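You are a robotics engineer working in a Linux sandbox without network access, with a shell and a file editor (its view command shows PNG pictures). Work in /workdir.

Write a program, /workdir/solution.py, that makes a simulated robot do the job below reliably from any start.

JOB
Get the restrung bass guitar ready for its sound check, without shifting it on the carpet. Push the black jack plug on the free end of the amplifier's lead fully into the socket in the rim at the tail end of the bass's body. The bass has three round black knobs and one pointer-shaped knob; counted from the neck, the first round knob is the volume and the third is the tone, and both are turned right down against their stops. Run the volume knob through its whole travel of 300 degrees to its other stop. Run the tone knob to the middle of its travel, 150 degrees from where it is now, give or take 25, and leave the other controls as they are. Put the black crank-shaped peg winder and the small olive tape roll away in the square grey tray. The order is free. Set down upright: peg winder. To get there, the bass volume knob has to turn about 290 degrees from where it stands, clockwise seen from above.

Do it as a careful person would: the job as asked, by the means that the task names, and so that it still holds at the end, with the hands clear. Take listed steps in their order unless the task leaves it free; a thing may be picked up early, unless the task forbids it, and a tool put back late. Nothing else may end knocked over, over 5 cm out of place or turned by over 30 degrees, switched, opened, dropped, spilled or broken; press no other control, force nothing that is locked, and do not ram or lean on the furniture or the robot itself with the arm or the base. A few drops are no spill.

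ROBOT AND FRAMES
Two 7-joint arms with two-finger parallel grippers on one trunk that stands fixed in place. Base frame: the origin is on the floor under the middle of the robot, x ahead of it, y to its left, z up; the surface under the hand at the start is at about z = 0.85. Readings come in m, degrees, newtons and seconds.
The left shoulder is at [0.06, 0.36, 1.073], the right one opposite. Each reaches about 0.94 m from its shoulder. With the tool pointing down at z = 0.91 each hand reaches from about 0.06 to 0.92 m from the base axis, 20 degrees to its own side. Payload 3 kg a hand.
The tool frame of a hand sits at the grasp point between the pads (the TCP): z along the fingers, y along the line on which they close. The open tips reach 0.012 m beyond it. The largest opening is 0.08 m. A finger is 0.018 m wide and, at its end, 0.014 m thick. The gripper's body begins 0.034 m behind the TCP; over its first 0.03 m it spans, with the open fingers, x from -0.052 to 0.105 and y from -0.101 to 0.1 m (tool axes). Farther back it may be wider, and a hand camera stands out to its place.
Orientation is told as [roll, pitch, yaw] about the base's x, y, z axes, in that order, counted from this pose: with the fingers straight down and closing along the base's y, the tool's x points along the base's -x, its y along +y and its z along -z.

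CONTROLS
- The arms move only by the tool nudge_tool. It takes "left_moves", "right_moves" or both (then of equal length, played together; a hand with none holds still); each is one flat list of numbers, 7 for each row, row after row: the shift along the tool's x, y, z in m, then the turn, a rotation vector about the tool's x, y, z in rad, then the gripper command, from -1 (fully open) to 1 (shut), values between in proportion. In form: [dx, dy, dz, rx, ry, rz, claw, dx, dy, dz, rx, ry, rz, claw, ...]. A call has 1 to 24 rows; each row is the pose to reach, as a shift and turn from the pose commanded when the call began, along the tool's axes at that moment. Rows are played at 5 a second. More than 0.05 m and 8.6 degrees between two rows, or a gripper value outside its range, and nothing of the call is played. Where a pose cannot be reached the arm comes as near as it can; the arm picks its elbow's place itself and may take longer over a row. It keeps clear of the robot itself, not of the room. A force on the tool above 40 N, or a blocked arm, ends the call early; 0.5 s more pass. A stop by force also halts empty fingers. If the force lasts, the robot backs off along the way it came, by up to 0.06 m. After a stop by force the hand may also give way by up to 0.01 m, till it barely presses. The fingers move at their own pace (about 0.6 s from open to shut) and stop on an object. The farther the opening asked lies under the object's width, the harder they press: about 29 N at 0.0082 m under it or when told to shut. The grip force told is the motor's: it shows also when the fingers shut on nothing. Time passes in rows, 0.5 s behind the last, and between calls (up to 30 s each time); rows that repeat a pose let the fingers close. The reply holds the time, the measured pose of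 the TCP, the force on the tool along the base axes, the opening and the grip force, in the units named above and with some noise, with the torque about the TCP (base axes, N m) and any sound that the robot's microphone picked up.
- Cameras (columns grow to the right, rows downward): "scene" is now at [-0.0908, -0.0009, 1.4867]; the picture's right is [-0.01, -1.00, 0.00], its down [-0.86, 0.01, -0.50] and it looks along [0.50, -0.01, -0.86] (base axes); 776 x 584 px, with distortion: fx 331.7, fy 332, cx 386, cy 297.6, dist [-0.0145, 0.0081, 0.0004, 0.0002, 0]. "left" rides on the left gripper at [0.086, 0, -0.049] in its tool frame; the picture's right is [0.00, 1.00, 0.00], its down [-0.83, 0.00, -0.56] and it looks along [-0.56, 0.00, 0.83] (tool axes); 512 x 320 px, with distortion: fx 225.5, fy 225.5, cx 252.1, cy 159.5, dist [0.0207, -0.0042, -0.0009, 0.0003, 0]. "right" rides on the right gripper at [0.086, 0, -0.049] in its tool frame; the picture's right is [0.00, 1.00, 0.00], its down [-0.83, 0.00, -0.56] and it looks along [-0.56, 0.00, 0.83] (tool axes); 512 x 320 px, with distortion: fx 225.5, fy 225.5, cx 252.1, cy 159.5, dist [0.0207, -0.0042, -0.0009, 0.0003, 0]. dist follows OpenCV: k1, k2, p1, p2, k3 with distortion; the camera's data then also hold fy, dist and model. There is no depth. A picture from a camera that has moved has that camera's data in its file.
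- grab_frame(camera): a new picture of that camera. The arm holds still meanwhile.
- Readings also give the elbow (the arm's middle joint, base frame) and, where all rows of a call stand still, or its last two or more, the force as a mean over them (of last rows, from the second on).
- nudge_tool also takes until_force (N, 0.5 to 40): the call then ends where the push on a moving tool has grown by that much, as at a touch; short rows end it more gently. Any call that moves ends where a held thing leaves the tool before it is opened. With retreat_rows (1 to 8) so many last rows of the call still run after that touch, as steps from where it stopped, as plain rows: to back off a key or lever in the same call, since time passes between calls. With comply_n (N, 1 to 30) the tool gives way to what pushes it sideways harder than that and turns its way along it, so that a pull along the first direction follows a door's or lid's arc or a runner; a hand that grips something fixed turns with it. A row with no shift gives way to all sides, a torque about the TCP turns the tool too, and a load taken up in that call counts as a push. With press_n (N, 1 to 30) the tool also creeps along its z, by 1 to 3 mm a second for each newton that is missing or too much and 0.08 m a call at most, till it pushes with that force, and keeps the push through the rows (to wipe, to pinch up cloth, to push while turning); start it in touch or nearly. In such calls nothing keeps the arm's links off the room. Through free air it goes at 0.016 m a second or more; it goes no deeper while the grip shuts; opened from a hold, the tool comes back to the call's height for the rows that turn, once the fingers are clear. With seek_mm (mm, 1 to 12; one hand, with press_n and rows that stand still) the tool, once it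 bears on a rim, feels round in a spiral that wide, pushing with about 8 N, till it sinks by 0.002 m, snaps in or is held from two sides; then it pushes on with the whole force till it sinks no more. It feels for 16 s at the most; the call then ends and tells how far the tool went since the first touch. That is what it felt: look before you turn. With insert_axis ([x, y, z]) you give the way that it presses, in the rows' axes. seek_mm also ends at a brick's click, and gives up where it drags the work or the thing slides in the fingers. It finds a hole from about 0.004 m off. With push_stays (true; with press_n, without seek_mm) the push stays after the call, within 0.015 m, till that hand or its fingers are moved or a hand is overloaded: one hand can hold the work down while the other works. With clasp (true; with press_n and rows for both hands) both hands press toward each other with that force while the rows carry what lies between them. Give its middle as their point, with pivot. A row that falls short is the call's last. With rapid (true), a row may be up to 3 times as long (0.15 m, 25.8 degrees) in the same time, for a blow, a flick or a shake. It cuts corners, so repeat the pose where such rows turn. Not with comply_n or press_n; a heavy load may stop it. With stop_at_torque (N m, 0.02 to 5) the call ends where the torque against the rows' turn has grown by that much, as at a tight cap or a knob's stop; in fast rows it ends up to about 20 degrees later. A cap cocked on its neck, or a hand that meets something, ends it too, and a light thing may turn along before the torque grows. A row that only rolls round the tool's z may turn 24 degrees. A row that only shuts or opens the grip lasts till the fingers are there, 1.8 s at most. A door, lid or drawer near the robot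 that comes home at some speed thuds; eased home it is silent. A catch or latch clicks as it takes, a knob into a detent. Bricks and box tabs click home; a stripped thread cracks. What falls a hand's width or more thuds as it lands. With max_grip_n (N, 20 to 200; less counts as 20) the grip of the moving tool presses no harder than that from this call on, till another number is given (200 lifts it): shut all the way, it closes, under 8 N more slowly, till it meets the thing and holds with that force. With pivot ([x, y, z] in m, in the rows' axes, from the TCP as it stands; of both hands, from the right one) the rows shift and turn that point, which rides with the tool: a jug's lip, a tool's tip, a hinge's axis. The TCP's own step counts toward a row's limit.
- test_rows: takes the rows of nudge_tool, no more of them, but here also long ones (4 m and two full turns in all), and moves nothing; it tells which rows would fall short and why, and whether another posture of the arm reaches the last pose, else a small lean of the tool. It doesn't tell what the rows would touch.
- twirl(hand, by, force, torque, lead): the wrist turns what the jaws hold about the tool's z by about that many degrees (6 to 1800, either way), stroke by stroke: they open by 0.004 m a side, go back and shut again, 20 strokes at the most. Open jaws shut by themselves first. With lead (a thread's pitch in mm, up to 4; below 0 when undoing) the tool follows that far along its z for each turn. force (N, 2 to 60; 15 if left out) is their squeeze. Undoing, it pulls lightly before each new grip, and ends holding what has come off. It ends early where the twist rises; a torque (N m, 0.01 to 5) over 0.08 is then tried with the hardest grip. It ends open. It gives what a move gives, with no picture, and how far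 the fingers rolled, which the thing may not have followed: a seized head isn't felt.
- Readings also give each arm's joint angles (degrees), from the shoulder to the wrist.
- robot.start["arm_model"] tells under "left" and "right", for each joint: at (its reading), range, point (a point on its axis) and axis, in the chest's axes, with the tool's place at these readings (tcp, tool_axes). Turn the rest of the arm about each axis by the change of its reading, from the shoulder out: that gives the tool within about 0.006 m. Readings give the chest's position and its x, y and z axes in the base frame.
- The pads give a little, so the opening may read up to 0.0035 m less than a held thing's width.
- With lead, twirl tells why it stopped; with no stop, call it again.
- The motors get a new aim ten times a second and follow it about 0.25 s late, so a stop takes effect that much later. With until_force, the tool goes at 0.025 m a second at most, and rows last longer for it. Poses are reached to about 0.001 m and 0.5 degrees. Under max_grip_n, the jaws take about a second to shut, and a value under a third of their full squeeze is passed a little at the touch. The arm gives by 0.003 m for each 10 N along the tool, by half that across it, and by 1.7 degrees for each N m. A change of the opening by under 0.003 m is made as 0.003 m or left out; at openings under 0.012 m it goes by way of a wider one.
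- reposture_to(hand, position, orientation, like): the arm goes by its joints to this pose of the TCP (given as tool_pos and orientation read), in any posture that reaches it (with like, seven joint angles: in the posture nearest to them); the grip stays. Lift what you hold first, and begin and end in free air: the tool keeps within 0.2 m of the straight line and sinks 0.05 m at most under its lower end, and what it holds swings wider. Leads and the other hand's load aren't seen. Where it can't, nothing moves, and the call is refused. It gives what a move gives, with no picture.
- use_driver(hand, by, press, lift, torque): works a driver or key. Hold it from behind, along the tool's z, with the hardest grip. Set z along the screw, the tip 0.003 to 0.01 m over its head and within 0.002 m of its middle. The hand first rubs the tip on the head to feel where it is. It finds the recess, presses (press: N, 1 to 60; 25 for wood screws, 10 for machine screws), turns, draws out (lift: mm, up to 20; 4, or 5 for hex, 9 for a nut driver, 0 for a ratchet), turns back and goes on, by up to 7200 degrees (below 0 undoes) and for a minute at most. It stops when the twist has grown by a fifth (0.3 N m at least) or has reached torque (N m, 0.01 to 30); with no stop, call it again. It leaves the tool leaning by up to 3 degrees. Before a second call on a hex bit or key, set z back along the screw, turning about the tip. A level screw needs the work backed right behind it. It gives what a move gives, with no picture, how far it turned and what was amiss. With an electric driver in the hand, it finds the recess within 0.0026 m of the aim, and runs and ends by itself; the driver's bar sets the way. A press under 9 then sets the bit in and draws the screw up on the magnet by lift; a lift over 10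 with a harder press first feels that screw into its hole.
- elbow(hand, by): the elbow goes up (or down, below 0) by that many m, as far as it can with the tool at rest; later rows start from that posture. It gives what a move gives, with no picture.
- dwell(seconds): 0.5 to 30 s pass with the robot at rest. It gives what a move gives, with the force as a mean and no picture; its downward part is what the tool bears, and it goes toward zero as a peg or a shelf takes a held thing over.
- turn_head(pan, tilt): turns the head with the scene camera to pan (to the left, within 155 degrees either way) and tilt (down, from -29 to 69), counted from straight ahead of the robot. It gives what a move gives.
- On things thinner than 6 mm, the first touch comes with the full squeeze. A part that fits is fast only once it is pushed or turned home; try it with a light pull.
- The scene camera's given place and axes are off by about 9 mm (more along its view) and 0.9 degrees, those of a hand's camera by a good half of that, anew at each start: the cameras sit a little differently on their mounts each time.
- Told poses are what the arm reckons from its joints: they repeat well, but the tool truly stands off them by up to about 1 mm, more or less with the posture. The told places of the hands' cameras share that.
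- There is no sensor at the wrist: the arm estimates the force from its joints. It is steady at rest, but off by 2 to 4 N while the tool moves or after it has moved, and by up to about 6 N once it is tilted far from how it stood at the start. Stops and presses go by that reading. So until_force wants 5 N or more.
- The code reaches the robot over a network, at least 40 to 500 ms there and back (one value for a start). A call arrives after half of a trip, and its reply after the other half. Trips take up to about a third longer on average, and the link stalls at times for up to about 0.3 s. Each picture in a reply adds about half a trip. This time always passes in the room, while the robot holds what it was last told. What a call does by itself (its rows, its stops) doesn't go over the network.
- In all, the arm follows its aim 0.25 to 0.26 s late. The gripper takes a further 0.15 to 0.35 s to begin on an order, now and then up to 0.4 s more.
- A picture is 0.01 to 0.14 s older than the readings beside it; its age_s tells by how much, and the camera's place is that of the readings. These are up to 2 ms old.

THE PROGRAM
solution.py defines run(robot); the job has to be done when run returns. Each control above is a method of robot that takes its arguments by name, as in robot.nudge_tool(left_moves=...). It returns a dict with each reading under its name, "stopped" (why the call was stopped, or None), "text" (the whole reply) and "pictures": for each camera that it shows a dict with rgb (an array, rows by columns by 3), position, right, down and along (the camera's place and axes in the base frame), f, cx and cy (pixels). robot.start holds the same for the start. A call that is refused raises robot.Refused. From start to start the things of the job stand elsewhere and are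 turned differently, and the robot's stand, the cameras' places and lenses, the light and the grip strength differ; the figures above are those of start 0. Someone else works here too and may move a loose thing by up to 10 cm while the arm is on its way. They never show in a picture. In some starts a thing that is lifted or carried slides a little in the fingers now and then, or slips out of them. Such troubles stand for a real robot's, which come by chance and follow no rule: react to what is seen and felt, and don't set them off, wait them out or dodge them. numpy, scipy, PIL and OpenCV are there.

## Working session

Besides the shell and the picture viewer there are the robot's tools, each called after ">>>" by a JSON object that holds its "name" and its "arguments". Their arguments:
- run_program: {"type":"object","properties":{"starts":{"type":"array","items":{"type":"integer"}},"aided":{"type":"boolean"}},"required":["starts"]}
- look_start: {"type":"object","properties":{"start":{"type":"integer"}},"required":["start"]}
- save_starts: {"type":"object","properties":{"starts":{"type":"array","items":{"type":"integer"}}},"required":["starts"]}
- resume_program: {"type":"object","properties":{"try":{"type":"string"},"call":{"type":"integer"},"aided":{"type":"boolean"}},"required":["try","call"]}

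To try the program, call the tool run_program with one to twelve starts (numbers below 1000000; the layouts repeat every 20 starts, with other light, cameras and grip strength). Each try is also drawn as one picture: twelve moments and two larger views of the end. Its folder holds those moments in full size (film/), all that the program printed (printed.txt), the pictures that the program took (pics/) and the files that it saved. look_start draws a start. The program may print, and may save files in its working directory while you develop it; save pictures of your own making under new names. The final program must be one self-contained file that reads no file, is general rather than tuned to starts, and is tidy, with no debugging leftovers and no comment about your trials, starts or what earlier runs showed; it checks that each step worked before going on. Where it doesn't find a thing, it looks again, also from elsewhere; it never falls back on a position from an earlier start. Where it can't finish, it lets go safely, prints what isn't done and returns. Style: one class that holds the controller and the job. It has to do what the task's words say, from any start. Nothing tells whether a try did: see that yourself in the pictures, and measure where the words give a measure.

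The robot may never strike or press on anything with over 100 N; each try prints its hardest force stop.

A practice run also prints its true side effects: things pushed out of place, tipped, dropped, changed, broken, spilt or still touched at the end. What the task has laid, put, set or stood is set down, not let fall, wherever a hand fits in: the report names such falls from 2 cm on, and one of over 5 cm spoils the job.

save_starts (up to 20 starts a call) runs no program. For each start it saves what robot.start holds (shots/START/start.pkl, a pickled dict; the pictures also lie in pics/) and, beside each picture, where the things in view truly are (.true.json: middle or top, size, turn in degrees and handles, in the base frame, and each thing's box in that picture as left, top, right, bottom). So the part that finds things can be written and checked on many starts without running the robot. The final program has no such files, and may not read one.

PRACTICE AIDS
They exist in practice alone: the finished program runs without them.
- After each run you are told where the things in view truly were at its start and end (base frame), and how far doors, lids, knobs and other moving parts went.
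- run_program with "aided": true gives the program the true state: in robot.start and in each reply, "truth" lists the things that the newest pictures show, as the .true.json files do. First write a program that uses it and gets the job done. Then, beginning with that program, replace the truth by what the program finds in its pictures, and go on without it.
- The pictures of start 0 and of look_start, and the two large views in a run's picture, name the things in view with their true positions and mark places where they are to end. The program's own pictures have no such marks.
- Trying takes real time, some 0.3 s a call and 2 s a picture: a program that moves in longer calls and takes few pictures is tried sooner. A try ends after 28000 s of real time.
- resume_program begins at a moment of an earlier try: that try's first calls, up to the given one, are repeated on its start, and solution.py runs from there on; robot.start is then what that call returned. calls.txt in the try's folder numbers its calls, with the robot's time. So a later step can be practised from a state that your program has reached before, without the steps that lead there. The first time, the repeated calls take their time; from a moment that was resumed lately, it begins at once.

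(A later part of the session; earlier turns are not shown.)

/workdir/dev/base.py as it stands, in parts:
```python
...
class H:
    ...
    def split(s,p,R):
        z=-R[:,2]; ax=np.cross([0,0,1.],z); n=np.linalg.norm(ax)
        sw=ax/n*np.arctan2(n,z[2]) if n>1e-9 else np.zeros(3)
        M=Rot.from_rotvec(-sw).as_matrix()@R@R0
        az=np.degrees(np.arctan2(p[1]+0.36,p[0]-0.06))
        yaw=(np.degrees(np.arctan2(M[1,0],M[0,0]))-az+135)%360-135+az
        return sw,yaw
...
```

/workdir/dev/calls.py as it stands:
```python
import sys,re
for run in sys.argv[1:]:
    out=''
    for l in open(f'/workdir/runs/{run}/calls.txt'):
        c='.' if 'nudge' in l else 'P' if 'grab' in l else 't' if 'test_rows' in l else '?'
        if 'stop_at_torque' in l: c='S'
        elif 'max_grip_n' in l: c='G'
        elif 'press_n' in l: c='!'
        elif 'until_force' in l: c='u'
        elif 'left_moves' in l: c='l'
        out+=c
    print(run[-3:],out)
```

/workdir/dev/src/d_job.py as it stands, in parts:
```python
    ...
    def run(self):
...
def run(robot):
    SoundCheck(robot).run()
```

>>> {"name": "run_program", "arguments": {"starts": [143,145,147,149,150,152,154,156,157,158]}}

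```text
start 143: the program ran to its end; ended at 244 s after 141 calls; force stops 0; side effects: none; picture: runs/041_start143/film.png
truly, at the start (base frame, m): black jack plug middle [0.583, -0.35, 0.856], turned -90.0 degrees; bass guitar middle [0.566, 0.294, 0.911], turned 38.0 degrees; bass volume knob middle [0.675, -0.051, 0.904], turned to 0.0 degrees (shut 0.0, open 300.0); bass tone knob middle [0.684, -0.137, 0.898], turned to 0.0 degrees (shut 0.0, open 300.0); peg winder middle [0.458, -0.418, 0.887], turned 8.0 degrees; grey tray top [0.388, -0.522, 0.854], turned -80.0 degrees; olive masking tape roll middle [0.59, -0.652, 0.859], turned 79.0 degrees; grey tray middle [0.388, -0.522, 0.862], turned -80.0 degrees; pickup selector switch middle [0.508, 0.182, 0.927], turned to 0.0 degrees (shut -22.0, open 22.0); bass boost knob middle [0.684, -0.094, 0.901], turned to 20.0 degrees (shut 0.0, open 300.0); pot nut spanner middle [0.58, -0.525, 0.851], turned -88.0 degrees
truly, at the end (base frame, m): black jack plug middle [0.729, -0.207, 0.868], turned 38.0 degrees; bass guitar middle [0.566, 0.295, 0.911], turned 38.0 degrees; bass volume knob middle [0.674, -0.051, 0.904], turned to 300.0 degrees (shut 0.0, open 300.0); bass tone knob middle [0.683, -0.137, 0.898], turned to 150.2 degrees (shut 0.0, open 300.0); peg winder middle [0.403, -0.506, 0.891], turned -48.0 degrees; grey tray top [0.388, -0.522, 0.854], turned -80.0 degrees; olive masking tape roll middle [0.37, -0.526, 0.863], turned 75.0 degrees; filter pointer knob middle [0.667, -0.175, 0.894], turned to 135.0 degrees (shut 0.0, open 150.0); bass boost knob middle [0.683, -0.094, 0.901], turned to 20.0 degrees (shut 0.0, open 300.0); instrument lead middle [0.717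, -0.355, 0.887]; contact cleaner can middle [0.929, -0.064, 0.907], turned -70.0 degrees; silver jack plug middle [0.808, -0.526, 1.053], turned -90.0 degrees; purple guitar pick middle [0.943, 0.058, 1.007], turned -90.0 degrees; copper desoldering braid middle [0.843, 0.021, 0.853]; black guitar pick middle [0.949, 0.076, 1.006], turned 110.0 degrees; green guitar pick middle [0.93, 0.084, 1.006], turned -70.0 degrees
truly, parts that move: bass volume knob turns from 0 (shut) to 300 (open) degrees: 0 at the start, 0 to 300 on the way, 300 at the end; bass tone knob turns from 0 (shut) to 300 (open) degrees: 0 at the start, 0 to 150.5 on the way, 150.2 at the end; pickup selector switch turns from -22 (shut) to 22 (open) degrees: 0 at the start, 0 to 0 on the way, 0 at the end; bass boost knob turns from 0 (shut) to 300 (open) degrees: 20 at the start, 20 to 20 on the way, 20 at the end; amplifier volume knob turns from 0 (shut) to 300 (open) degrees: 0 at the start, 0 to 0 on the way, 0 at the end; amplifier power switch turns from -22 (shut) to 22 (open) degrees: -22 at the start, -22 to -22 on the way, -22 at the end; filter pointer knob turns from 0 (shut) to 150 (open) degrees: 135 at the start, 135 to 135 on the way, 135 at the end; preamp switch turns from -22 (shut) to 22 (open) degrees: 22 at the start, 22 to 22 on the way, 22 at the end

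start 145: the program ran to its end; ended at 288 s after 138 calls; force stops 0; side effects: none; picture: runs/041_start145/film.png
truly, at the start (base frame, m): black jack plug middle [0.633, -0.35, 0.856], turned -90.0 degrees; bass guitar middle [0.616, 0.294, 0.911], turned 38.0 degrees; bass volume knob middle [0.725, -0.051, 0.904], turned to 0.0 degrees (shut 0.0, open 300.0); bass tone knob middle [0.734, -0.137, 0.898], turned to 0.0 degrees (shut 0.0, open 300.0); peg winder middle [0.42, -0.411, 0.887], turned -122.0 degrees; grey tray top [0.583, -0.695, 0.854], turned -89.0 degrees; olive masking tape roll middle [0.483, -0.668, 0.859], turned 93.0 degrees
truly, at the end (base frame, m): black jack plug middle [0.78, -0.207, 0.868], turned 38.0 degrees; bass guitar middle [0.616, 0.295, 0.911], turned 38.0 degrees; bass volume knob middle [0.725, -0.051, 0.904], turned to 299.0 degrees (shut 0.0, open 300.0); bass tone knob middle [0.734, -0.137, 0.898], turned to 150.1 degrees (shut 0.0, open 300.0); peg winder middle [0.602, -0.703, 0.891], turned -91.0 degrees; grey tray top [0.583, -0.695, 0.854], turned -89.0 degrees; filter pointer knob middle [0.718, -0.175, 0.894], turned to 135.0 degrees (shut 0.0, open 150.0); bass boost knob middle [0.734, -0.094, 0.901], turned to 20.0 degrees (shut 0.0, open 300.0); contact cleaner spray button middle [0.979, -0.064, 0.974], slid to -0.0 (shut 0.0, open 0.003); instrument lead middle [0.767, -0.356, 0.887]; contact cleaner can middle [0.979, -0.064, 0.907], turned -70.0 degrees; silver jack plug middle [0.858, -0.526, 1.053], turned -90.0 degrees; purple guitar pick middle [0.993, 0.058, 1.007], turned -90.0 degrees; copper desoldering braid middle [0.893, 0.021, 0.853]; green guitar pick middle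 [0.98, 0.084, 1.006], turned -70.0 degrees; black guitar pick middle [0.999, 0.076, 1.006], turned 110.0 degrees
truly, parts that move: bass volume knob turns from 0 (shut) to 300 (open) degrees: 0 at the start, 0 to 300 on the way, 299 at the end; bass tone knob turns from 0 (shut) to 300 (open) degrees: 0 at the start, 0 to 150.2 on the way, 150.1 at the end; pickup selector switch turns from -22 (shut) to 22 (open) degrees: 0 at the start, 0 to 0 on the way, 0 at the end; amplifier power switch turns from -22 (shut) to 22 (open) degrees: -22 at the start, -22 to -22 on the way, -22 at the end; amplifier volume knob turns from 0 (shut) to 300 (open) degrees: 0 at the start, 0 to 0 on the way, 0 at the end; filter pointer knob turns from 0 (shut) to 150 (open) degrees: 135 at the start, 135 to 135 on the way, 135 at the end; bass boost knob turns from 0 (shut) to 300 (open) degrees: 20 at the start, 20 to 20 on the way, 20 at the end; contact cleaner spray button slides from 0 (shut) to 3 (open) mm: -0 at the start, -0 to -0 on the way, -0 at the end

start 147: the program ran to its end; ended at 351 s after 214 calls; force stops 0; side effects: none; picture: runs/041_start147/film.png
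truly, at the start (base frame, m): black jack plug middle [0.633, -0.4, 0.856], turned -90.0 degrees; bass guitar middle [0.617, 0.244, 0.911], turned 38.0 degrees; bass volume knob middle [0.725, -0.102, 0.904], turned to 0.0 degrees (shut 0.0, open 300.0); bass tone knob middle [0.734, -0.187, 0.898], turned to 0.0 degrees (shut 0.0, open 300.0); peg winder middle [0.526, -0.46, 0.887], turned -123.0 degrees; grey tray top [0.5, -0.775, 0.854], turned -170.0 degrees; olive masking tape roll middle [0.786, -0.748, 0.859], turned 141.0 degrees; pickup selector switch middle [0.558, 0.132, 0.927], turned to 0.0 degrees (shut -22.0, open 22.0); bass boost knob middle [0.734, -0.145, 0.901], turned to 20.0 degrees (shut 0.0, open 300.0)
truly, at the end (base frame, m): black jack plug middle [0.779, -0.257, 0.868], turned 39.0 degrees; bass guitar middle [0.616, 0.245, 0.911], turned 38.0 degrees; bass volume knob middle [0.724, -0.101, 0.904], turned to 299.0 degrees (shut 0.0, open 300.0); bass tone knob middle [0.733, -0.187, 0.898], turned to 150.1 degrees (shut 0.0, open 300.0); peg winder middle [0.469, -0.771, 0.891], turned 99.0 degrees; filter pointer knob middle [0.717, -0.225, 0.894], turned to 135.0 degrees (shut 0.0, open 150.0); bass boost knob middle [0.734, -0.144, 0.901], turned to 20.0 degrees (shut 0.0, open 300.0); instrument lead middle [0.767, -0.406, 0.887]; contact cleaner can middle [0.979, -0.114, 0.907], turned -70.0 degrees; silver jack plug middle [0.858, -0.576, 1.053], turned -90.0 degrees; purple guitar pick middle [0.993, 0.007, 1.007], turned -90.0 degrees; copper desoldering braid middle [0.893, -0.029, 0.853]; black guitar pick middle [0.999, 0.025, 1.006], turned 110.0 degrees; green guitar pick middle [0.98, 0.034, 1.006], turned -70.0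 degrees; desoldering wick spool middle [0.974, -0.047, 0.867], turned 40.0 degrees; solder spool middle [0.886, 0.058, 0.874], turned -10.0 degrees
truly, parts that move: bass volume knob turns from 0 (shut) to 300 (open) degrees: 0 at the start, 0 to 300 on the way, 299 at the end; bass tone knob turns from 0 (shut) to 300 (open) degrees: 0 at the start, 0 to 150.2 on the way, 150.1 at the end; pickup selector switch turns from -22 (shut) to 22 (open) degrees: 0 at the start, 0 to 0 on the way, 0 at the end; bass boost knob turns from 0 (shut) to 300 (open) degrees: 20 at the start, 20 to 20 on the way, 20 at the end; amplifier volume knob turns from 0 (shut) to 300 (open) degrees: 0 at the start, 0 to 0 on the way, 0 at the end; filter pointer knob turns from 0 (shut) to 150 (open) degrees: 135 at the start, 135 to 135 on the way, 135 at the end; preamp switch turns from -22 (shut) to 22 (open) degrees: 22 at the start, 22 to 22 on the way, 22 at the end

start 149: the program ran to its end; ended at 265 s after 133 calls; force stops 0; side effects: none; picture: runs/041_start149/film.png
truly, at the start (base frame, m): black jack plug middle [0.633, -0.4, 0.856], turned -90.0 degrees; bass guitar middle [0.616, 0.244, 0.911], turned 38.0 degrees; bass volume knob middle [0.725, -0.101, 0.904], turned to 0.0 degrees (shut 0.0, open 300.0); bass tone knob middle [0.734, -0.187, 0.898], turned to 0.0 degrees (shut 0.0, open 300.0); peg winder middle [0.697, -0.486, 0.887], turned 5.0 degrees; grey tray top [0.403, -0.74, 0.854], turned 148.0 degrees; olive masking tape roll middle [0.477, -0.469, 0.859], turned 154.0 degrees; pickup selector switch middle [0.558, 0.132, 0.927], turned to 0.0 degrees (shut -22.0, open 22.0)
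truly, at the end (base frame, m): black jack plug middle [0.779, -0.257, 0.868], turned 38.0 degrees; bass guitar middle [0.616, 0.245, 0.911], turned 38.0 degrees; bass volume knob middle [0.724, -0.101, 0.904], turned to 299.9 degrees (shut 0.0, open 300.0); bass tone knob middle [0.733, -0.187, 0.898], turned to 150.6 degrees (shut 0.0, open 300.0); peg winder middle [0.402, -0.761, 0.891], turned -16.0 degrees; olive masking tape roll middle [0.413, -0.725, 0.863], turned -179.0 degrees; filter pointer knob middle [0.717, -0.225, 0.894], turned to 135.0 degrees (shut 0.0, open 150.0); bass boost knob middle [0.733, -0.144, 0.901], turned to 20.0 degrees (shut 0.0, open 300.0); instrument lead middle [0.767, -0.406, 0.887]; contact cleaner can middle [0.979, -0.114, 0.907], turned -70.0 degrees; silver jack plug middle [0.858, -0.576, 1.053], turned -90.0 degrees; purple guitar pick middle [0.993, 0.008, 1.007], turned -90.0 degrees; copper desoldering braid middle [0.893, -0.029, 0.853]; green guitar pick middle [0.98, 0.034, 1.006], turned -70.0 degrees; desoldering wick spool middle [0.974, -0.046, 0.867], turned 40.0 degrees; amplifier volume knob middle [0.87, -0.622, 1.053], turned to 0.0 degrees (shut 0.0, open 300.0)
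truly, parts that move: bass volume knob turns from 0 (shut) to 300 (open) degrees: 0 at the start, 0 to 300 on the way, 299.9 at the end; bass tone knob turns from 0 (shut) to 300 (open) degrees: 0 at the start, 0 to 150.6 on the way, 150.6 at the end; pickup selector switch turns from -22 (shut) to 22 (open) degrees: 0 at the start, 0 to 0 on the way, 0 at the end; amplifier volume knob turns from 0 (shut) to 300 (open) degrees: 0 at the start, 0 to 0 on the way, 0 at the end; filter pointer knob turns from 0 (shut) to 150 (open) degrees: 135 at the start, 135 to 135 on the way, 135 at the end; bass boost knob turns from 0 (shut) to 300 (open) degrees: 20 at the start, 20 to 20 on the way, 20 at the end; preamp switch turns from -22 (shut) to 22 (open) degrees: 22 at the start, 22 to 22 on the way, 22 at the end

start 150: the program ran to its end; ended at 227 s after 133 calls; force stops 0; side effects: none; picture: runs/041_start150/film.png
truly, at the start (base frame, m): black jack plug middle [0.583, -0.3, 0.856], turned -90.0 degrees; bass guitar middle [0.566, 0.344, 0.911], turned 38.0 degrees; bass volume knob middle [0.675, -0.001, 0.904], turned to 0.0 degrees (shut 0.0, open 300.0); bass tone knob middle [0.684, -0.087, 0.898], turned to 0.0 degrees (shut 0.0, open 300.0); peg winder middle [0.47, -0.578, 0.887], turned -96.0 degrees; grey tray top [0.503, -0.688, 0.854], turned -162.0 degrees; olive masking tape roll middle [0.388, -0.684, 0.859], turned -114.0 degrees; bass boost knob middle [0.684, -0.044, 0.901], turned to 20.0 degrees (shut 0.0, open 300.0); filter pointer knob middle [0.668, -0.125, 0.894], turned to 135.0 degrees (shut 0.0, open 150.0); pickup selector switch middle [0.508, 0.232, 0.927], turned to 0.0 degrees (shut -22.0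, open 22.0); pot nut spanner middle [0.58, -0.475, 0.851], turned -88.0 degrees; instrument lead middle [0.654, -0.319, 0.886]
truly, at the end (base frame, m): black jack plug middle [0.73, -0.157, 0.868], turned 38.0 degrees; bass guitar middle [0.567, 0.344, 0.911], turned 38.0 degrees; bass volume knob middle [0.675, -0.001, 0.904], turned to 299.1 degrees (shut 0.0, open 300.0); bass tone knob middle [0.684, -0.087, 0.898], turned to 150.9 degrees (shut 0.0, open 300.0); peg winder middle [0.489, -0.673, 0.891], turned -162.0 degrees; grey tray top [0.503, -0.688, 0.854], turned -162.0 degrees; filter pointer knob middle [0.667, -0.125, 0.894], turned to 135.0 degrees (shut 0.0, open 150.0); bass boost knob middle [0.684, -0.044, 0.901], turned to 20.0 degrees (shut 0.0, open 300.0); instrument lead middle [0.716, -0.31, 0.887]; contact cleaner can middle [0.929, -0.014, 0.907], turned -70.0 degrees; silver jack plug middle [0.808, -0.476, 1.053], turned -90.0 degrees; purple guitar pick middle [0.943, 0.108, 1.007], turned -90.0 degrees; copper desoldering braid middle [0.843, 0.071, 0.853]; green guitar pick middle [0.93, 0.134, 1.006], turned -70.0 degrees; black guitar pick middle [0.949, 0.126, 1.006], turned 110.0 degrees; desoldering wick spool middle [0.924, 0.054, 0.867], turned 40.0 degrees
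truly, parts that move: bass volume knob turns from 0 (shut) to 300 (open) degrees: 0 at the start, 0 to 299.1 on the way, 299.1 at the end; bass tone knob turns from 0 (shut) to 300 (open) degrees: 0 at the start, 0 to 151.1 on the way, 150.9 at the end; bass boost knob turns from 0 (shut) to 300 (open) degrees: 20 at the start, 20 to 20 on the way, 20 at the end; filter pointer knob turns from 0 (shut) to 150 (open) degrees: 135 at the start, 135 to 135 on the way, 135 at the end; pickup selector switch turns from -22 (shut) to 22 (open) degrees: 0 at the start, 0 to 0 on the way, 0 at the end; amplifier volume knob turns from 0 (shut) to 300 (open) degrees: 0 at the start, 0 to 0 on the way, 0 at the end; preamp switch turns from -22 (shut) to 22 (open) degrees: 22 at the start, 22 to 22 on the way, 22 at the end

start 152: the program ran to its end; ended at 410 s after 226 calls; force stops 0; side effects: none; picture: runs/041_start152/film.png
truly, at the start (base frame, m): black jack plug middle [0.583, -0.3, 0.856], turned -90.0 degrees; bass guitar middle [0.567, 0.344, 0.911], turned 38.0 degrees; bass volume knob middle [0.675, -0.002, 0.904], turned to 0.0 degrees (shut 0.0, open 300.0); bass tone knob middle [0.684, -0.087, 0.898], turned to 0.0 degrees (shut 0.0, open 300.0); peg winder middle [0.443, -0.644, 0.887], turned 81.0 degrees; grey tray top [0.356, -0.457, 0.854], turned 69.0 degrees; olive masking tape roll middle [0.341, -0.716, 0.859], turned 162.0 degrees; silver jack plug middle [0.808, -0.476, 1.053], turned -90.0 degrees; bass boost knob middle [0.684, -0.045, 0.901], turned to 20.0 degrees (shut 0.0, open 300.0); amplifier volume knob middle [0.82, -0.522, 1.053], turned to 0.0 degrees (shut 0.0, open 300.0); filter pointer knob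 middle [0.668, -0.126, 0.894], turned to 135.0 degrees (shut 0.0, open 150.0); pickup selector switch middle [0.509, 0.232, 0.927], turned to 0.0 degrees (shut -22.0, open 22.0); amplifier power switch middle [0.819, -0.645, 1.052], turned to -22.0 degrees (shut -22.0, open 22.0); pot nut spanner middle [0.58, -0.475, 0.851], turned -88.0 degrees; orange guitar pick middle [0.628, -0.465, 0.851], turned -122.0 degrees; white guitar pick middle [0.628, -0.505, 0.851], turned -86.0 degrees
truly, at the end (base frame, m): black jack plug middle [0.73, -0.157, 0.868], turned 38.0 degrees; bass guitar middle [0.566, 0.344, 0.911], turned 38.0 degrees; bass volume knob middle [0.675, -0.001, 0.904], turned to 300.0 degrees (shut 0.0, open 300.0); bass tone knob middle [0.684, -0.087, 0.898], turned to 150.4 degrees (shut 0.0, open 300.0); peg winder middle [0.443, -0.644, 0.887], turned 81.0 degrees; grey tray top [0.356, -0.457, 0.854], turned 69.0 degrees; olive masking tape roll middle [0.375, -0.464, 0.863], turned 140.0 degrees; filter pointer knob middle [0.668, -0.125, 0.894], turned to 135.0 degrees (shut 0.0, open 150.0); bass boost knob middle [0.684, -0.044, 0.901], turned to 20.0 degrees (shut 0.0, open 300.0); contact cleaner spray button middle [0.929, -0.014, 0.974], slid to -0.0 (shut 0.0, open 0.003); instrument lead middle [0.717, -0.306, 0.887]; contact cleaner can middle [0.929, -0.014, 0.907], turned -70.0 degrees; silver jack plug middle [0.808, -0.476, 1.053], turned -90.0 degrees; purple guitar pick middle [0.943, 0.107, 1.007], turned -90.0 degrees; copper desoldering braid middle [0.843, 0.071, 0.853]; black guitar pick middle [0.949, 0.125, 1.006], turned 110.0 degrees
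truly, parts that move: bass volume knob turns from 0 (shut) to 300 (open) degrees: 0 at the start, 0 to 300 on the way, 300 at the end; bass tone knob turns from 0 (shut) to 300 (open) degrees: 0 at the start, 0 to 150.4 on the way, 150.4 at the end; bass boost knob turns from 0 (shut) to 300 (open) degrees: 20 at the start, 20 to 20 on the way, 20 at the end; amplifier volume knob turns from 0 (shut) to 300 (open) degrees: 0 at the start, 0 to 0 on the way, 0 at the end; filter pointer knob turns from 0 (shut) to 150 (open) degrees: 135 at the start, 135 to 135 on the way, 135 at the end; pickup selector switch turns from -22 (shut) to 22 (open) degrees: 0 at the start, 0 to 0 on the way, 0 at the end; amplifier power switch turns from -22 (shut) to 22 (open) degrees: -22 at the start, -22 to -22 on the way, -22 at the end; preamp switch turns from -22 (shut) to 22 (open) degrees: 22 at the start, 22 to 22 on the way, 22 at the end
Not done: putting the winder and the tape away: the winder and the tape are not both in the tray

start 154: the program ran to its end; ended at 233 s after 133 calls; force stops 0; side effects: none; picture: runs/041_start154/film.png
truly, at the start (base frame, m): black jack plug middle [0.533, -0.45, 0.856], turned -90.0 degrees; bass guitar middle [0.517, 0.194, 0.911], turned 38.0 degrees; bass volume knob middle [0.625, -0.152, 0.904], turned to 0.0 degrees (shut 0.0, open 300.0); bass tone knob middle [0.634, -0.237, 0.898], turned to 0.0 degrees (shut 0.0, open 300.0); peg winder middle [0.492, -0.665, 0.887], turned -176.0 degrees; grey tray top [0.412, -0.557, 0.854], turned -123.0 degrees; olive masking tape roll middle [0.415, -0.738, 0.859], turned 132.0 degrees; grey tray middle [0.412, -0.557, 0.862], turned -123.0 degrees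; pickup selector switch middle [0.458, 0.082, 0.927], turned to 0.0 degrees (shut -22.0, open 22.0); instrument lead middle [0.604, -0.469, 0.886]; pot nut spanner middle [0.53, -0.625, 0.851], turned -88.0 degrees
truly, at the end (base frame, m): black jack plug middle [0.68, -0.307, 0.868], turned 38.0 degrees; bass guitar middle [0.516, 0.194, 0.911], turned 38.0 degrees; bass volume knob middle [0.624, -0.151, 0.904], turned to 299.7 degrees (shut 0.0, open 300.0); bass tone knob middle [0.634, -0.237, 0.898], turned to 150.9 degrees (shut 0.0, open 300.0); peg winder middle [0.414, -0.578, 0.891], turned -153.0 degrees; grey tray top [0.412, -0.557, 0.854], turned -123.0 degrees; olive masking tape roll middle [0.396, -0.548, 0.863], turned 99.0 degrees; filter pointer knob middle [0.617, -0.275, 0.894], turned to 135.0 degrees (shut 0.0, open 150.0); bass boost knob middle [0.634, -0.194, 0.901], turned to 20.0 degrees (shut 0.0, open 300.0); instrument lead middle [0.667, -0.456, 0.887]; contact cleaner can middle [0.879, -0.164, 0.907], turned -70.0 degrees; silver jack plug middle [0.758, -0.626, 1.053], turned -90.0 degrees; purple guitar pick middle [0.893, -0.043, 1.007], turned -90.0 degrees; copper desoldering braid middle [0.793, -0.079, 0.853]; black guitar pick middle [0.899, -0.025, 1.006], turned 110.0 degrees; green guitar pick middle [0.88, -0.016, 1.006], turned -70.0 degrees
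truly, parts that move: bass volume knob turns from 0 (shut) to 300 (open) degrees: 0 at the start, 0 to 299.7 on the way, 299.7 at the end; bass tone knob turns from 0 (shut) to 300 (open) degrees: 0 at the start, 0 to 151 on the way, 150.9 at the end; pickup selector switch turns from -22 (shut) to 22 (open) degrees: 0 at the start, 0 to 0 on the way, 0 at the end; amplifier volume knob turns from 0 (shut) to 300 (open) degrees: 0 at the start, 0 to 0 on the way, 0 at the end; filter pointer knob turns from 0 (shut) to 150 (open) degrees: 135 at the start, 135 to 135 on the way, 135 at the end; bass boost knob turns from 0 (shut) to 300 (open) degrees: 20 at the start, 20 to 20 on the way, 20 at the end; preamp switch turns from -22 (shut) to 22 (open) degrees: 22 at the start, 22 to 22 on the way, 22 at the end

start 156: the program ran to its end; ended at 290 s after 133 calls; force stops 0; side effects: none; picture: runs/041_start156/film.png
truly, at the start (base frame, m): black jack plug middle [0.683, -0.4, 0.856], turned -90.0 degrees; bass guitar middle [0.666, 0.244, 0.911], turned 38.0 degrees; bass volume knob middle [0.775, -0.101, 0.904], turned to 0.0 degrees (shut 0.0, open 300.0); bass tone knob middle [0.784, -0.187, 0.898], turned to 0.0 degrees (shut 0.0, open 300.0); peg winder middle [0.683, -0.487, 0.887], turned 39.0 degrees; grey tray top [0.469, -0.537, 0.854], turned 24.0 degrees; olive masking tape roll middle [0.441, -0.68, 0.859], turned 99.0 degrees; grey tray middle [0.469, -0.537, 0.862], turned 24.0 degrees; pickup selector switch middle [0.608, 0.132, 0.927], turned to 0.0 degrees (shut -22.0, open 22.0)
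truly, at the end (base frame, m): black jack plug middle [0.829, -0.257, 0.868], turned 38.0 degrees; bass guitar middle [0.666, 0.245, 0.911], turned 38.0 degrees; bass volume knob middle [0.774, -0.101, 0.904], turned to 299.3 degrees (shut 0.0, open 300.0); bass tone knob middle [0.783, -0.187, 0.898], turned to 150.0 degrees (shut 0.0, open 300.0); peg winder middle [0.484, -0.55, 0.891], turned 24.0 degrees; grey tray top [0.469, -0.537, 0.854], turned 24.0 degrees; olive masking tape roll middle [0.463, -0.521, 0.863], turned 33.0 degrees; filter pointer knob middle [0.767, -0.225, 0.894], turned to 135.0 degrees (shut 0.0, open 150.0); bass boost knob middle [0.784, -0.144, 0.901], turned to 20.0 degrees (shut 0.0, open 300.0); instrument lead middle [0.816, -0.41, 0.887]; contact cleaner can middle [1.029, -0.114, 0.907], turned -70.0 degrees; silver jack plug middle [0.908, -0.576, 1.053], turned -90.0 degrees; purple guitar pick middle [1.043, 0.008, 1.007], turned -90.0 degrees; copper desoldering braid middle [0.943, -0.029, 0.853]; green guitar pick middle [1.03, 0.034, 1.006], turned -70.0 degrees; black guitar pick middle [1.049, 0.026, 1.006], turned 110.0 degrees
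truly, parts that move: bass volume knob turns from 0 (shut) to 300 (open) degrees: 0 at the start, 0 to 299.3 on the way, 299.3 at the end; bass tone knob turns from 0 (shut) to 300 (open) degrees: 0 at the start, 0 to 150.1 on the way, 150 at the end; pickup selector switch turns from -22 (shut) to 22 (open) degrees: 0 at the start, 0 to 0 on the way, 0 at the end; amplifier volume knob turns from 0 (shut) to 300 (open) degrees: 0 at the start, 0 to 0 on the way, 0 at the end; filter pointer knob turns from 0 (shut) to 150 (open) degrees: 135 at the start, 135 to 135 on the way, 135 at the end; bass boost knob turns from 0 (shut) to 300 (open) degrees: 20 at the start, 20 to 20 on the way, 20 at the end; preamp switch turns from -22 (shut) to 22 (open) degrees: 22 at the start, 22 to 22 on the way, 22 at the end

start 157: the program ran to its end; ended at 249 s after 133 calls; force stops 0; side effects: none; picture: runs/041_start157/film.png
truly, at the start (base frame, m): black jack plug middle [0.583, -0.35, 0.856], turned -90.0 degrees; bass guitar middle [0.567, 0.294, 0.911], turned 38.0 degrees; bass volume knob middle [0.675, -0.052, 0.904], turned to 0.0 degrees (shut 0.0, open 300.0); bass tone knob middle [0.684, -0.137, 0.898], turned to 0.0 degrees (shut 0.0, open 300.0); peg winder middle [0.676, -0.621, 0.887], turned 159.0 degrees; grey tray top [0.497, -0.695, 0.854], turned -80.0 degrees; olive masking tape roll middle [0.555, -0.843, 0.859], turned 39.0 degrees; silver jack plug middle [0.808, -0.526, 1.053], turned -90.0 degrees; pickup selector switch middle [0.508, 0.182, 0.927], turned to 0.0 degrees (shut -22.0, open 22.0); amplifier volume knob middle [0.82, -0.572, 1.053], turned to 0.0 degrees (shut 0.0, open 300.0); bass boost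 knob middle [0.684, -0.095, 0.901], turned to 20.0 degrees (shut 0.0, open 300.0); pot nut spanner middle [0.58, -0.525, 0.851], turned -88.0 degrees; filter pointer knob middle [0.668, -0.176, 0.894], turned to 135.0 degrees (shut 0.0, open 150.0)
truly, at the end (base frame, m): black jack plug middle [0.73, -0.207, 0.868], turned 38.0 degrees; bass guitar middle [0.567, 0.294, 0.911], turned 38.0 degrees; bass volume knob middle [0.675, -0.051, 0.904], turned to 300.0 degrees (shut 0.0, open 300.0); bass tone knob middle [0.684, -0.137, 0.898], turned to 150.4 degrees (shut 0.0, open 300.0); peg winder middle [0.513, -0.683, 0.891], turned 100.0 degrees; grey tray top [0.497, -0.695, 0.854], turned -80.0 degrees; olive masking tape roll middle [0.479, -0.698, 0.863], turned 50.0 degrees; filter pointer knob middle [0.668, -0.175, 0.894], turned to 135.0 degrees (shut 0.0, open 150.0); bass boost knob middle [0.684, -0.094, 0.901], turned to 20.0 degrees (shut 0.0, open 300.0); contact cleaner spray button middle [0.929, -0.064, 0.974], slid to -0.0 (shut 0.0, open 0.003); instrument lead middle [0.717, -0.355, 0.887]; contact cleaner can middle [0.929, -0.064, 0.907], turned -70.0 degrees; silver jack plug middle [0.808, -0.526, 1.053], turned -90.0 degrees; purple guitar pick middle [0.943, 0.057, 1.007], turned -90.0 degrees; copper desoldering braid middle [0.843, 0.021, 0.853]; black guitar pick middle [0.949, 0.075, 1.006], turned 110.0 degrees
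truly, parts that move: bass volume knob turns from 0 (shut) to 300 (open) degrees: 0 at the start, 0 to 300 on the way, 300 at the end; bass tone knob turns from 0 (shut) to 300 (open) degrees: 0 at the start, 0 to 150.5 on the way, 150.4 at the end; pickup selector switch turns from -22 (shut) to 22 (open) degrees: 0 at the start, 0 to 0 on the way, 0 at the end; amplifier volume knob turns from 0 (shut) to 300 (open) degrees: 0 at the start, 0 to 0 on the way, 0 at the end; bass boost knob turns from 0 (shut) to 300 (open) degrees: 20 at the start, 20 to 20 on the way, 20 at the end; filter pointer knob turns from 0 (shut) to 150 (open) degrees: 135 at the start, 135 to 135 on the way, 135 at the end; contact cleaner spray button slides from 0 (shut) to 3 (open) mm: -0 at the start, -0 to -0 on the way, -0 at the end; preamp switch turns from -22 (shut) to 22 (open) degrees: 22 at the start, 22 to 22 on the way, 22 at the end

start 158: the program ran to its end; ended at 283 s after 151 calls; force stops 0; side effects: none; picture: runs/041_start158/film.png
truly, at the start (base frame, m): black jack plug middle [0.583, -0.4, 0.856], turned -90.0 degrees; bass guitar middle [0.567, 0.244, 0.911], turned 38.0 degrees; bass volume knob middle [0.675, -0.102, 0.904], turned to 0.0 degrees (shut 0.0, open 300.0); bass tone knob middle [0.684, -0.187, 0.898], turned to 0.0 degrees (shut 0.0, open 300.0); peg winder middle [0.618, -0.671, 0.887], turned -109.0 degrees; grey tray top [0.464, -0.646, 0.854], turned -6.0 degrees; olive masking tape roll middle [0.767, -0.668, 0.859], turned 128.0 degrees; pickup selector switch middle [0.508, 0.132, 0.927], turned to 0.0 degrees (shut -22.0, open 22.0); bass boost knob middle [0.684, -0.145, 0.901], turned to 20.0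 degrees (shut 0.0, open 300.0); filter pointer knob middle [0.668, -0.226, 0.894], turned to 135.0 degrees (shut 0.0, open 150.0)
truly, at the end (base frame, m): black jack plug middle [0.73, -0.257, 0.868], turned 38.0 degrees; bass guitar middle [0.567, 0.244, 0.911], turned 38.0 degrees; bass volume knob middle [0.675, -0.101, 0.904], turned to 299.4 degrees (shut 0.0, open 300.0); bass tone knob middle [0.684, -0.187, 0.898], turned to 151.6 degrees (shut 0.0, open 300.0); peg winder middle [0.438, -0.653, 0.891], turned -110.0 degrees; grey tray top [0.464, -0.646, 0.854], turned -6.0 degrees; olive masking tape roll middle [0.484, -0.654, 0.863], turned -101.0 degrees; filter pointer knob middle [0.667, -0.226, 0.894], turned to 135.0 degrees (shut 0.0, open 150.0); bass boost knob middle [0.684, -0.144, 0.901], turned to 20.0 degrees (shut 0.0, open 300.0); instrument lead middle [0.716, -0.41, 0.887]; contact cleaner can middle [0.929, -0.114, 0.907], turned -70.0 degrees; silver jack plug middle [0.808, -0.576, 1.053], turned -90.0 degrees; purple guitar pick middle [0.943, 0.007, 1.007], turned -90.0 degrees; copper desoldering braid middle [0.843, -0.029, 0.853]; black guitar pick middle [0.949, 0.025, 1.006], turned 110.0 degrees; green guitar pick middle [0.93, 0.034, 1.006], turned -70.0 degrees
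truly, parts that move: bass volume knob turns from 0 (shut) to 300 (open) degrees: 0 at the start, 0 to 300 on the way, 299.4 at the end; bass tone knob turns from 0 (shut) to 300 (open) degrees: 0 at the start, 0 to 151.6 on the way, 151.6 at the end; pickup selector switch turns from -22 (shut) to 22 (open) degrees: 0 at the start, 0 to 0 on the way, 0 at the end; bass boost knob turns from 0 (shut) to 300 (open) degrees: 20 at the start, 20 to 20 on the way, 20 at the end; filter pointer knob turns from 0 (shut) to 150 (open) degrees: 135 at the start, 135 to 135 on the way, 135 at the end; amplifier volume knob turns from 0 (shut) to 300 (open) degrees: 0 at the start, 0 to 0 on the way, 0 at the end; amplifier power switch turns from -22 (shut) to 22 (open) degrees: -22 at the start, -22 to -22 on the way, -22 at the end; preamp switch turns from -22 (shut) to 22 (open) degrees: 22 at the start, 22 to 22 on the way, 22 at the end
```

```bash
cd /workdir/dev; python3 calls.py 041_start143 041_start145 041_start147 041_start152 041_start158; cat > row.py <<'E'
import cv2,numpy as np,glob,sys
def row(run,idx):
    fs=sorted(glob.glob(f'/workdir/runs/{run}/pics/*_right.png')); ims=[]
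    for k in idx:
        f=fs[k]; im=cv2.resize(cv2.imread(f),(384,240)); cv2.putText(im,run[-3:]+' %d '%k+f.split('/')[-1][:3],(4,16),0,0.55,(0,0,255),2); ims.append(im)
    return ims
ims=[]
for a in sys.argv[1:]:
    r,i=a.split(':'); ims+=row(r,[int(x) for x in i.split(',')])
while len(ims)%4: ims.append(np.zeros_like(ims[0]))
cv2.imwrite('/tmp/m.png',np.vstack([np.hstack(ims[i:i+4]) for i in range(0,len(ims),4)]))
E
python3 row.py 041_start152:12,13,14,15 041_start147:6,7,8,9,10,11,12,13
```

```text
143 ..P.P.P.P.Pt.P.P...Pt.P.....P.Pt.P.P...Pt.P.....P.P.P..P.............................................P..P.P..P..P.P..P.P...............P.P...
145 ..P.P.P.P.Pt.P.P...Pt.P.....P.Pt.P.P...Pt.P.....P.P.P..P..........................................P..P.P..P..P.P..P.P...............P.P...
147 ..P.P.P.P.Pt.P.P...Pt.P.....P.Pt.P.P...P.....P.P.P.Pt.P.P...Pt....P.P.P.Pt.P.P...t.......P.Pt.P.P...Pt.P.....P.P.P..P.....................................P..P................P..P.P..P..P.P..P.P...............P.P...
152 ..P.P.P.P.Pt.P.P...Pt.P.....P.Pt.P.P.Pt.P.P..P.Pt.P.P.Pt.P.P.Pt.P.P.Pt.P.P.....P.Pt.P.P.Pt..P.P.Pt.P.P.Pt.P.P.Pt.P.P.Pt..P.P.Pt.P.P.P...P..P..............................................P..P.P..P..P.P..P.P...............P.P...
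158 ..P.P.P.P.Pt.P.P...Pt.P.....P.Pt.P.P...Pt..P.....P.P.P..P.........................................P..P.........P..P.P..P..P.P..P.P...............P.P...
```

```bash
cd /workdir/dev; ls; wc -l src/*.py ../solution.py
```

```text
amp.py
base.py
build.sh
cal0.py
cal1.py
calls.py
col.py
crops.py
drop.txt
drop2.txt
ds.py
e1.py
ed.py
endtray.py
ev.py
final_026.py
final_036.py
final_041.py
fix0.npy
fixes.pkl
geo.py
lg.sh
lt.sh
meas.py
mont.py
off.py
plugf.txt
plugonly.txt
row.py
side.py
slide.py
src
src_016
src_026
src_033
src_036
src_041
t1.py
t10.py
t11.py
t12.py
t13.py
t14.py
t15.py
t16.py
t17.py
t18.py
t19.py
t2.py
t20.py
t21.py
t22.py
t23.py
t24.py
t25.py
t26.py
t27.py
t28.py
t29.py
t3.py
t30.py
t31.py
t32.py
t33.py
t34.py
t35.py
t36.py
t4.py
t5.py
t6.py
t7.py
t7b.py
t8.py
t9.py
trayf.txt
zoom.py
   151 src/a_head.py
   156 src/b_move.py
   283 src/c_see.py
   587 src/d_job.py
    50 src/z_debug.py
  1177 ../solution.py
  2404 total
```

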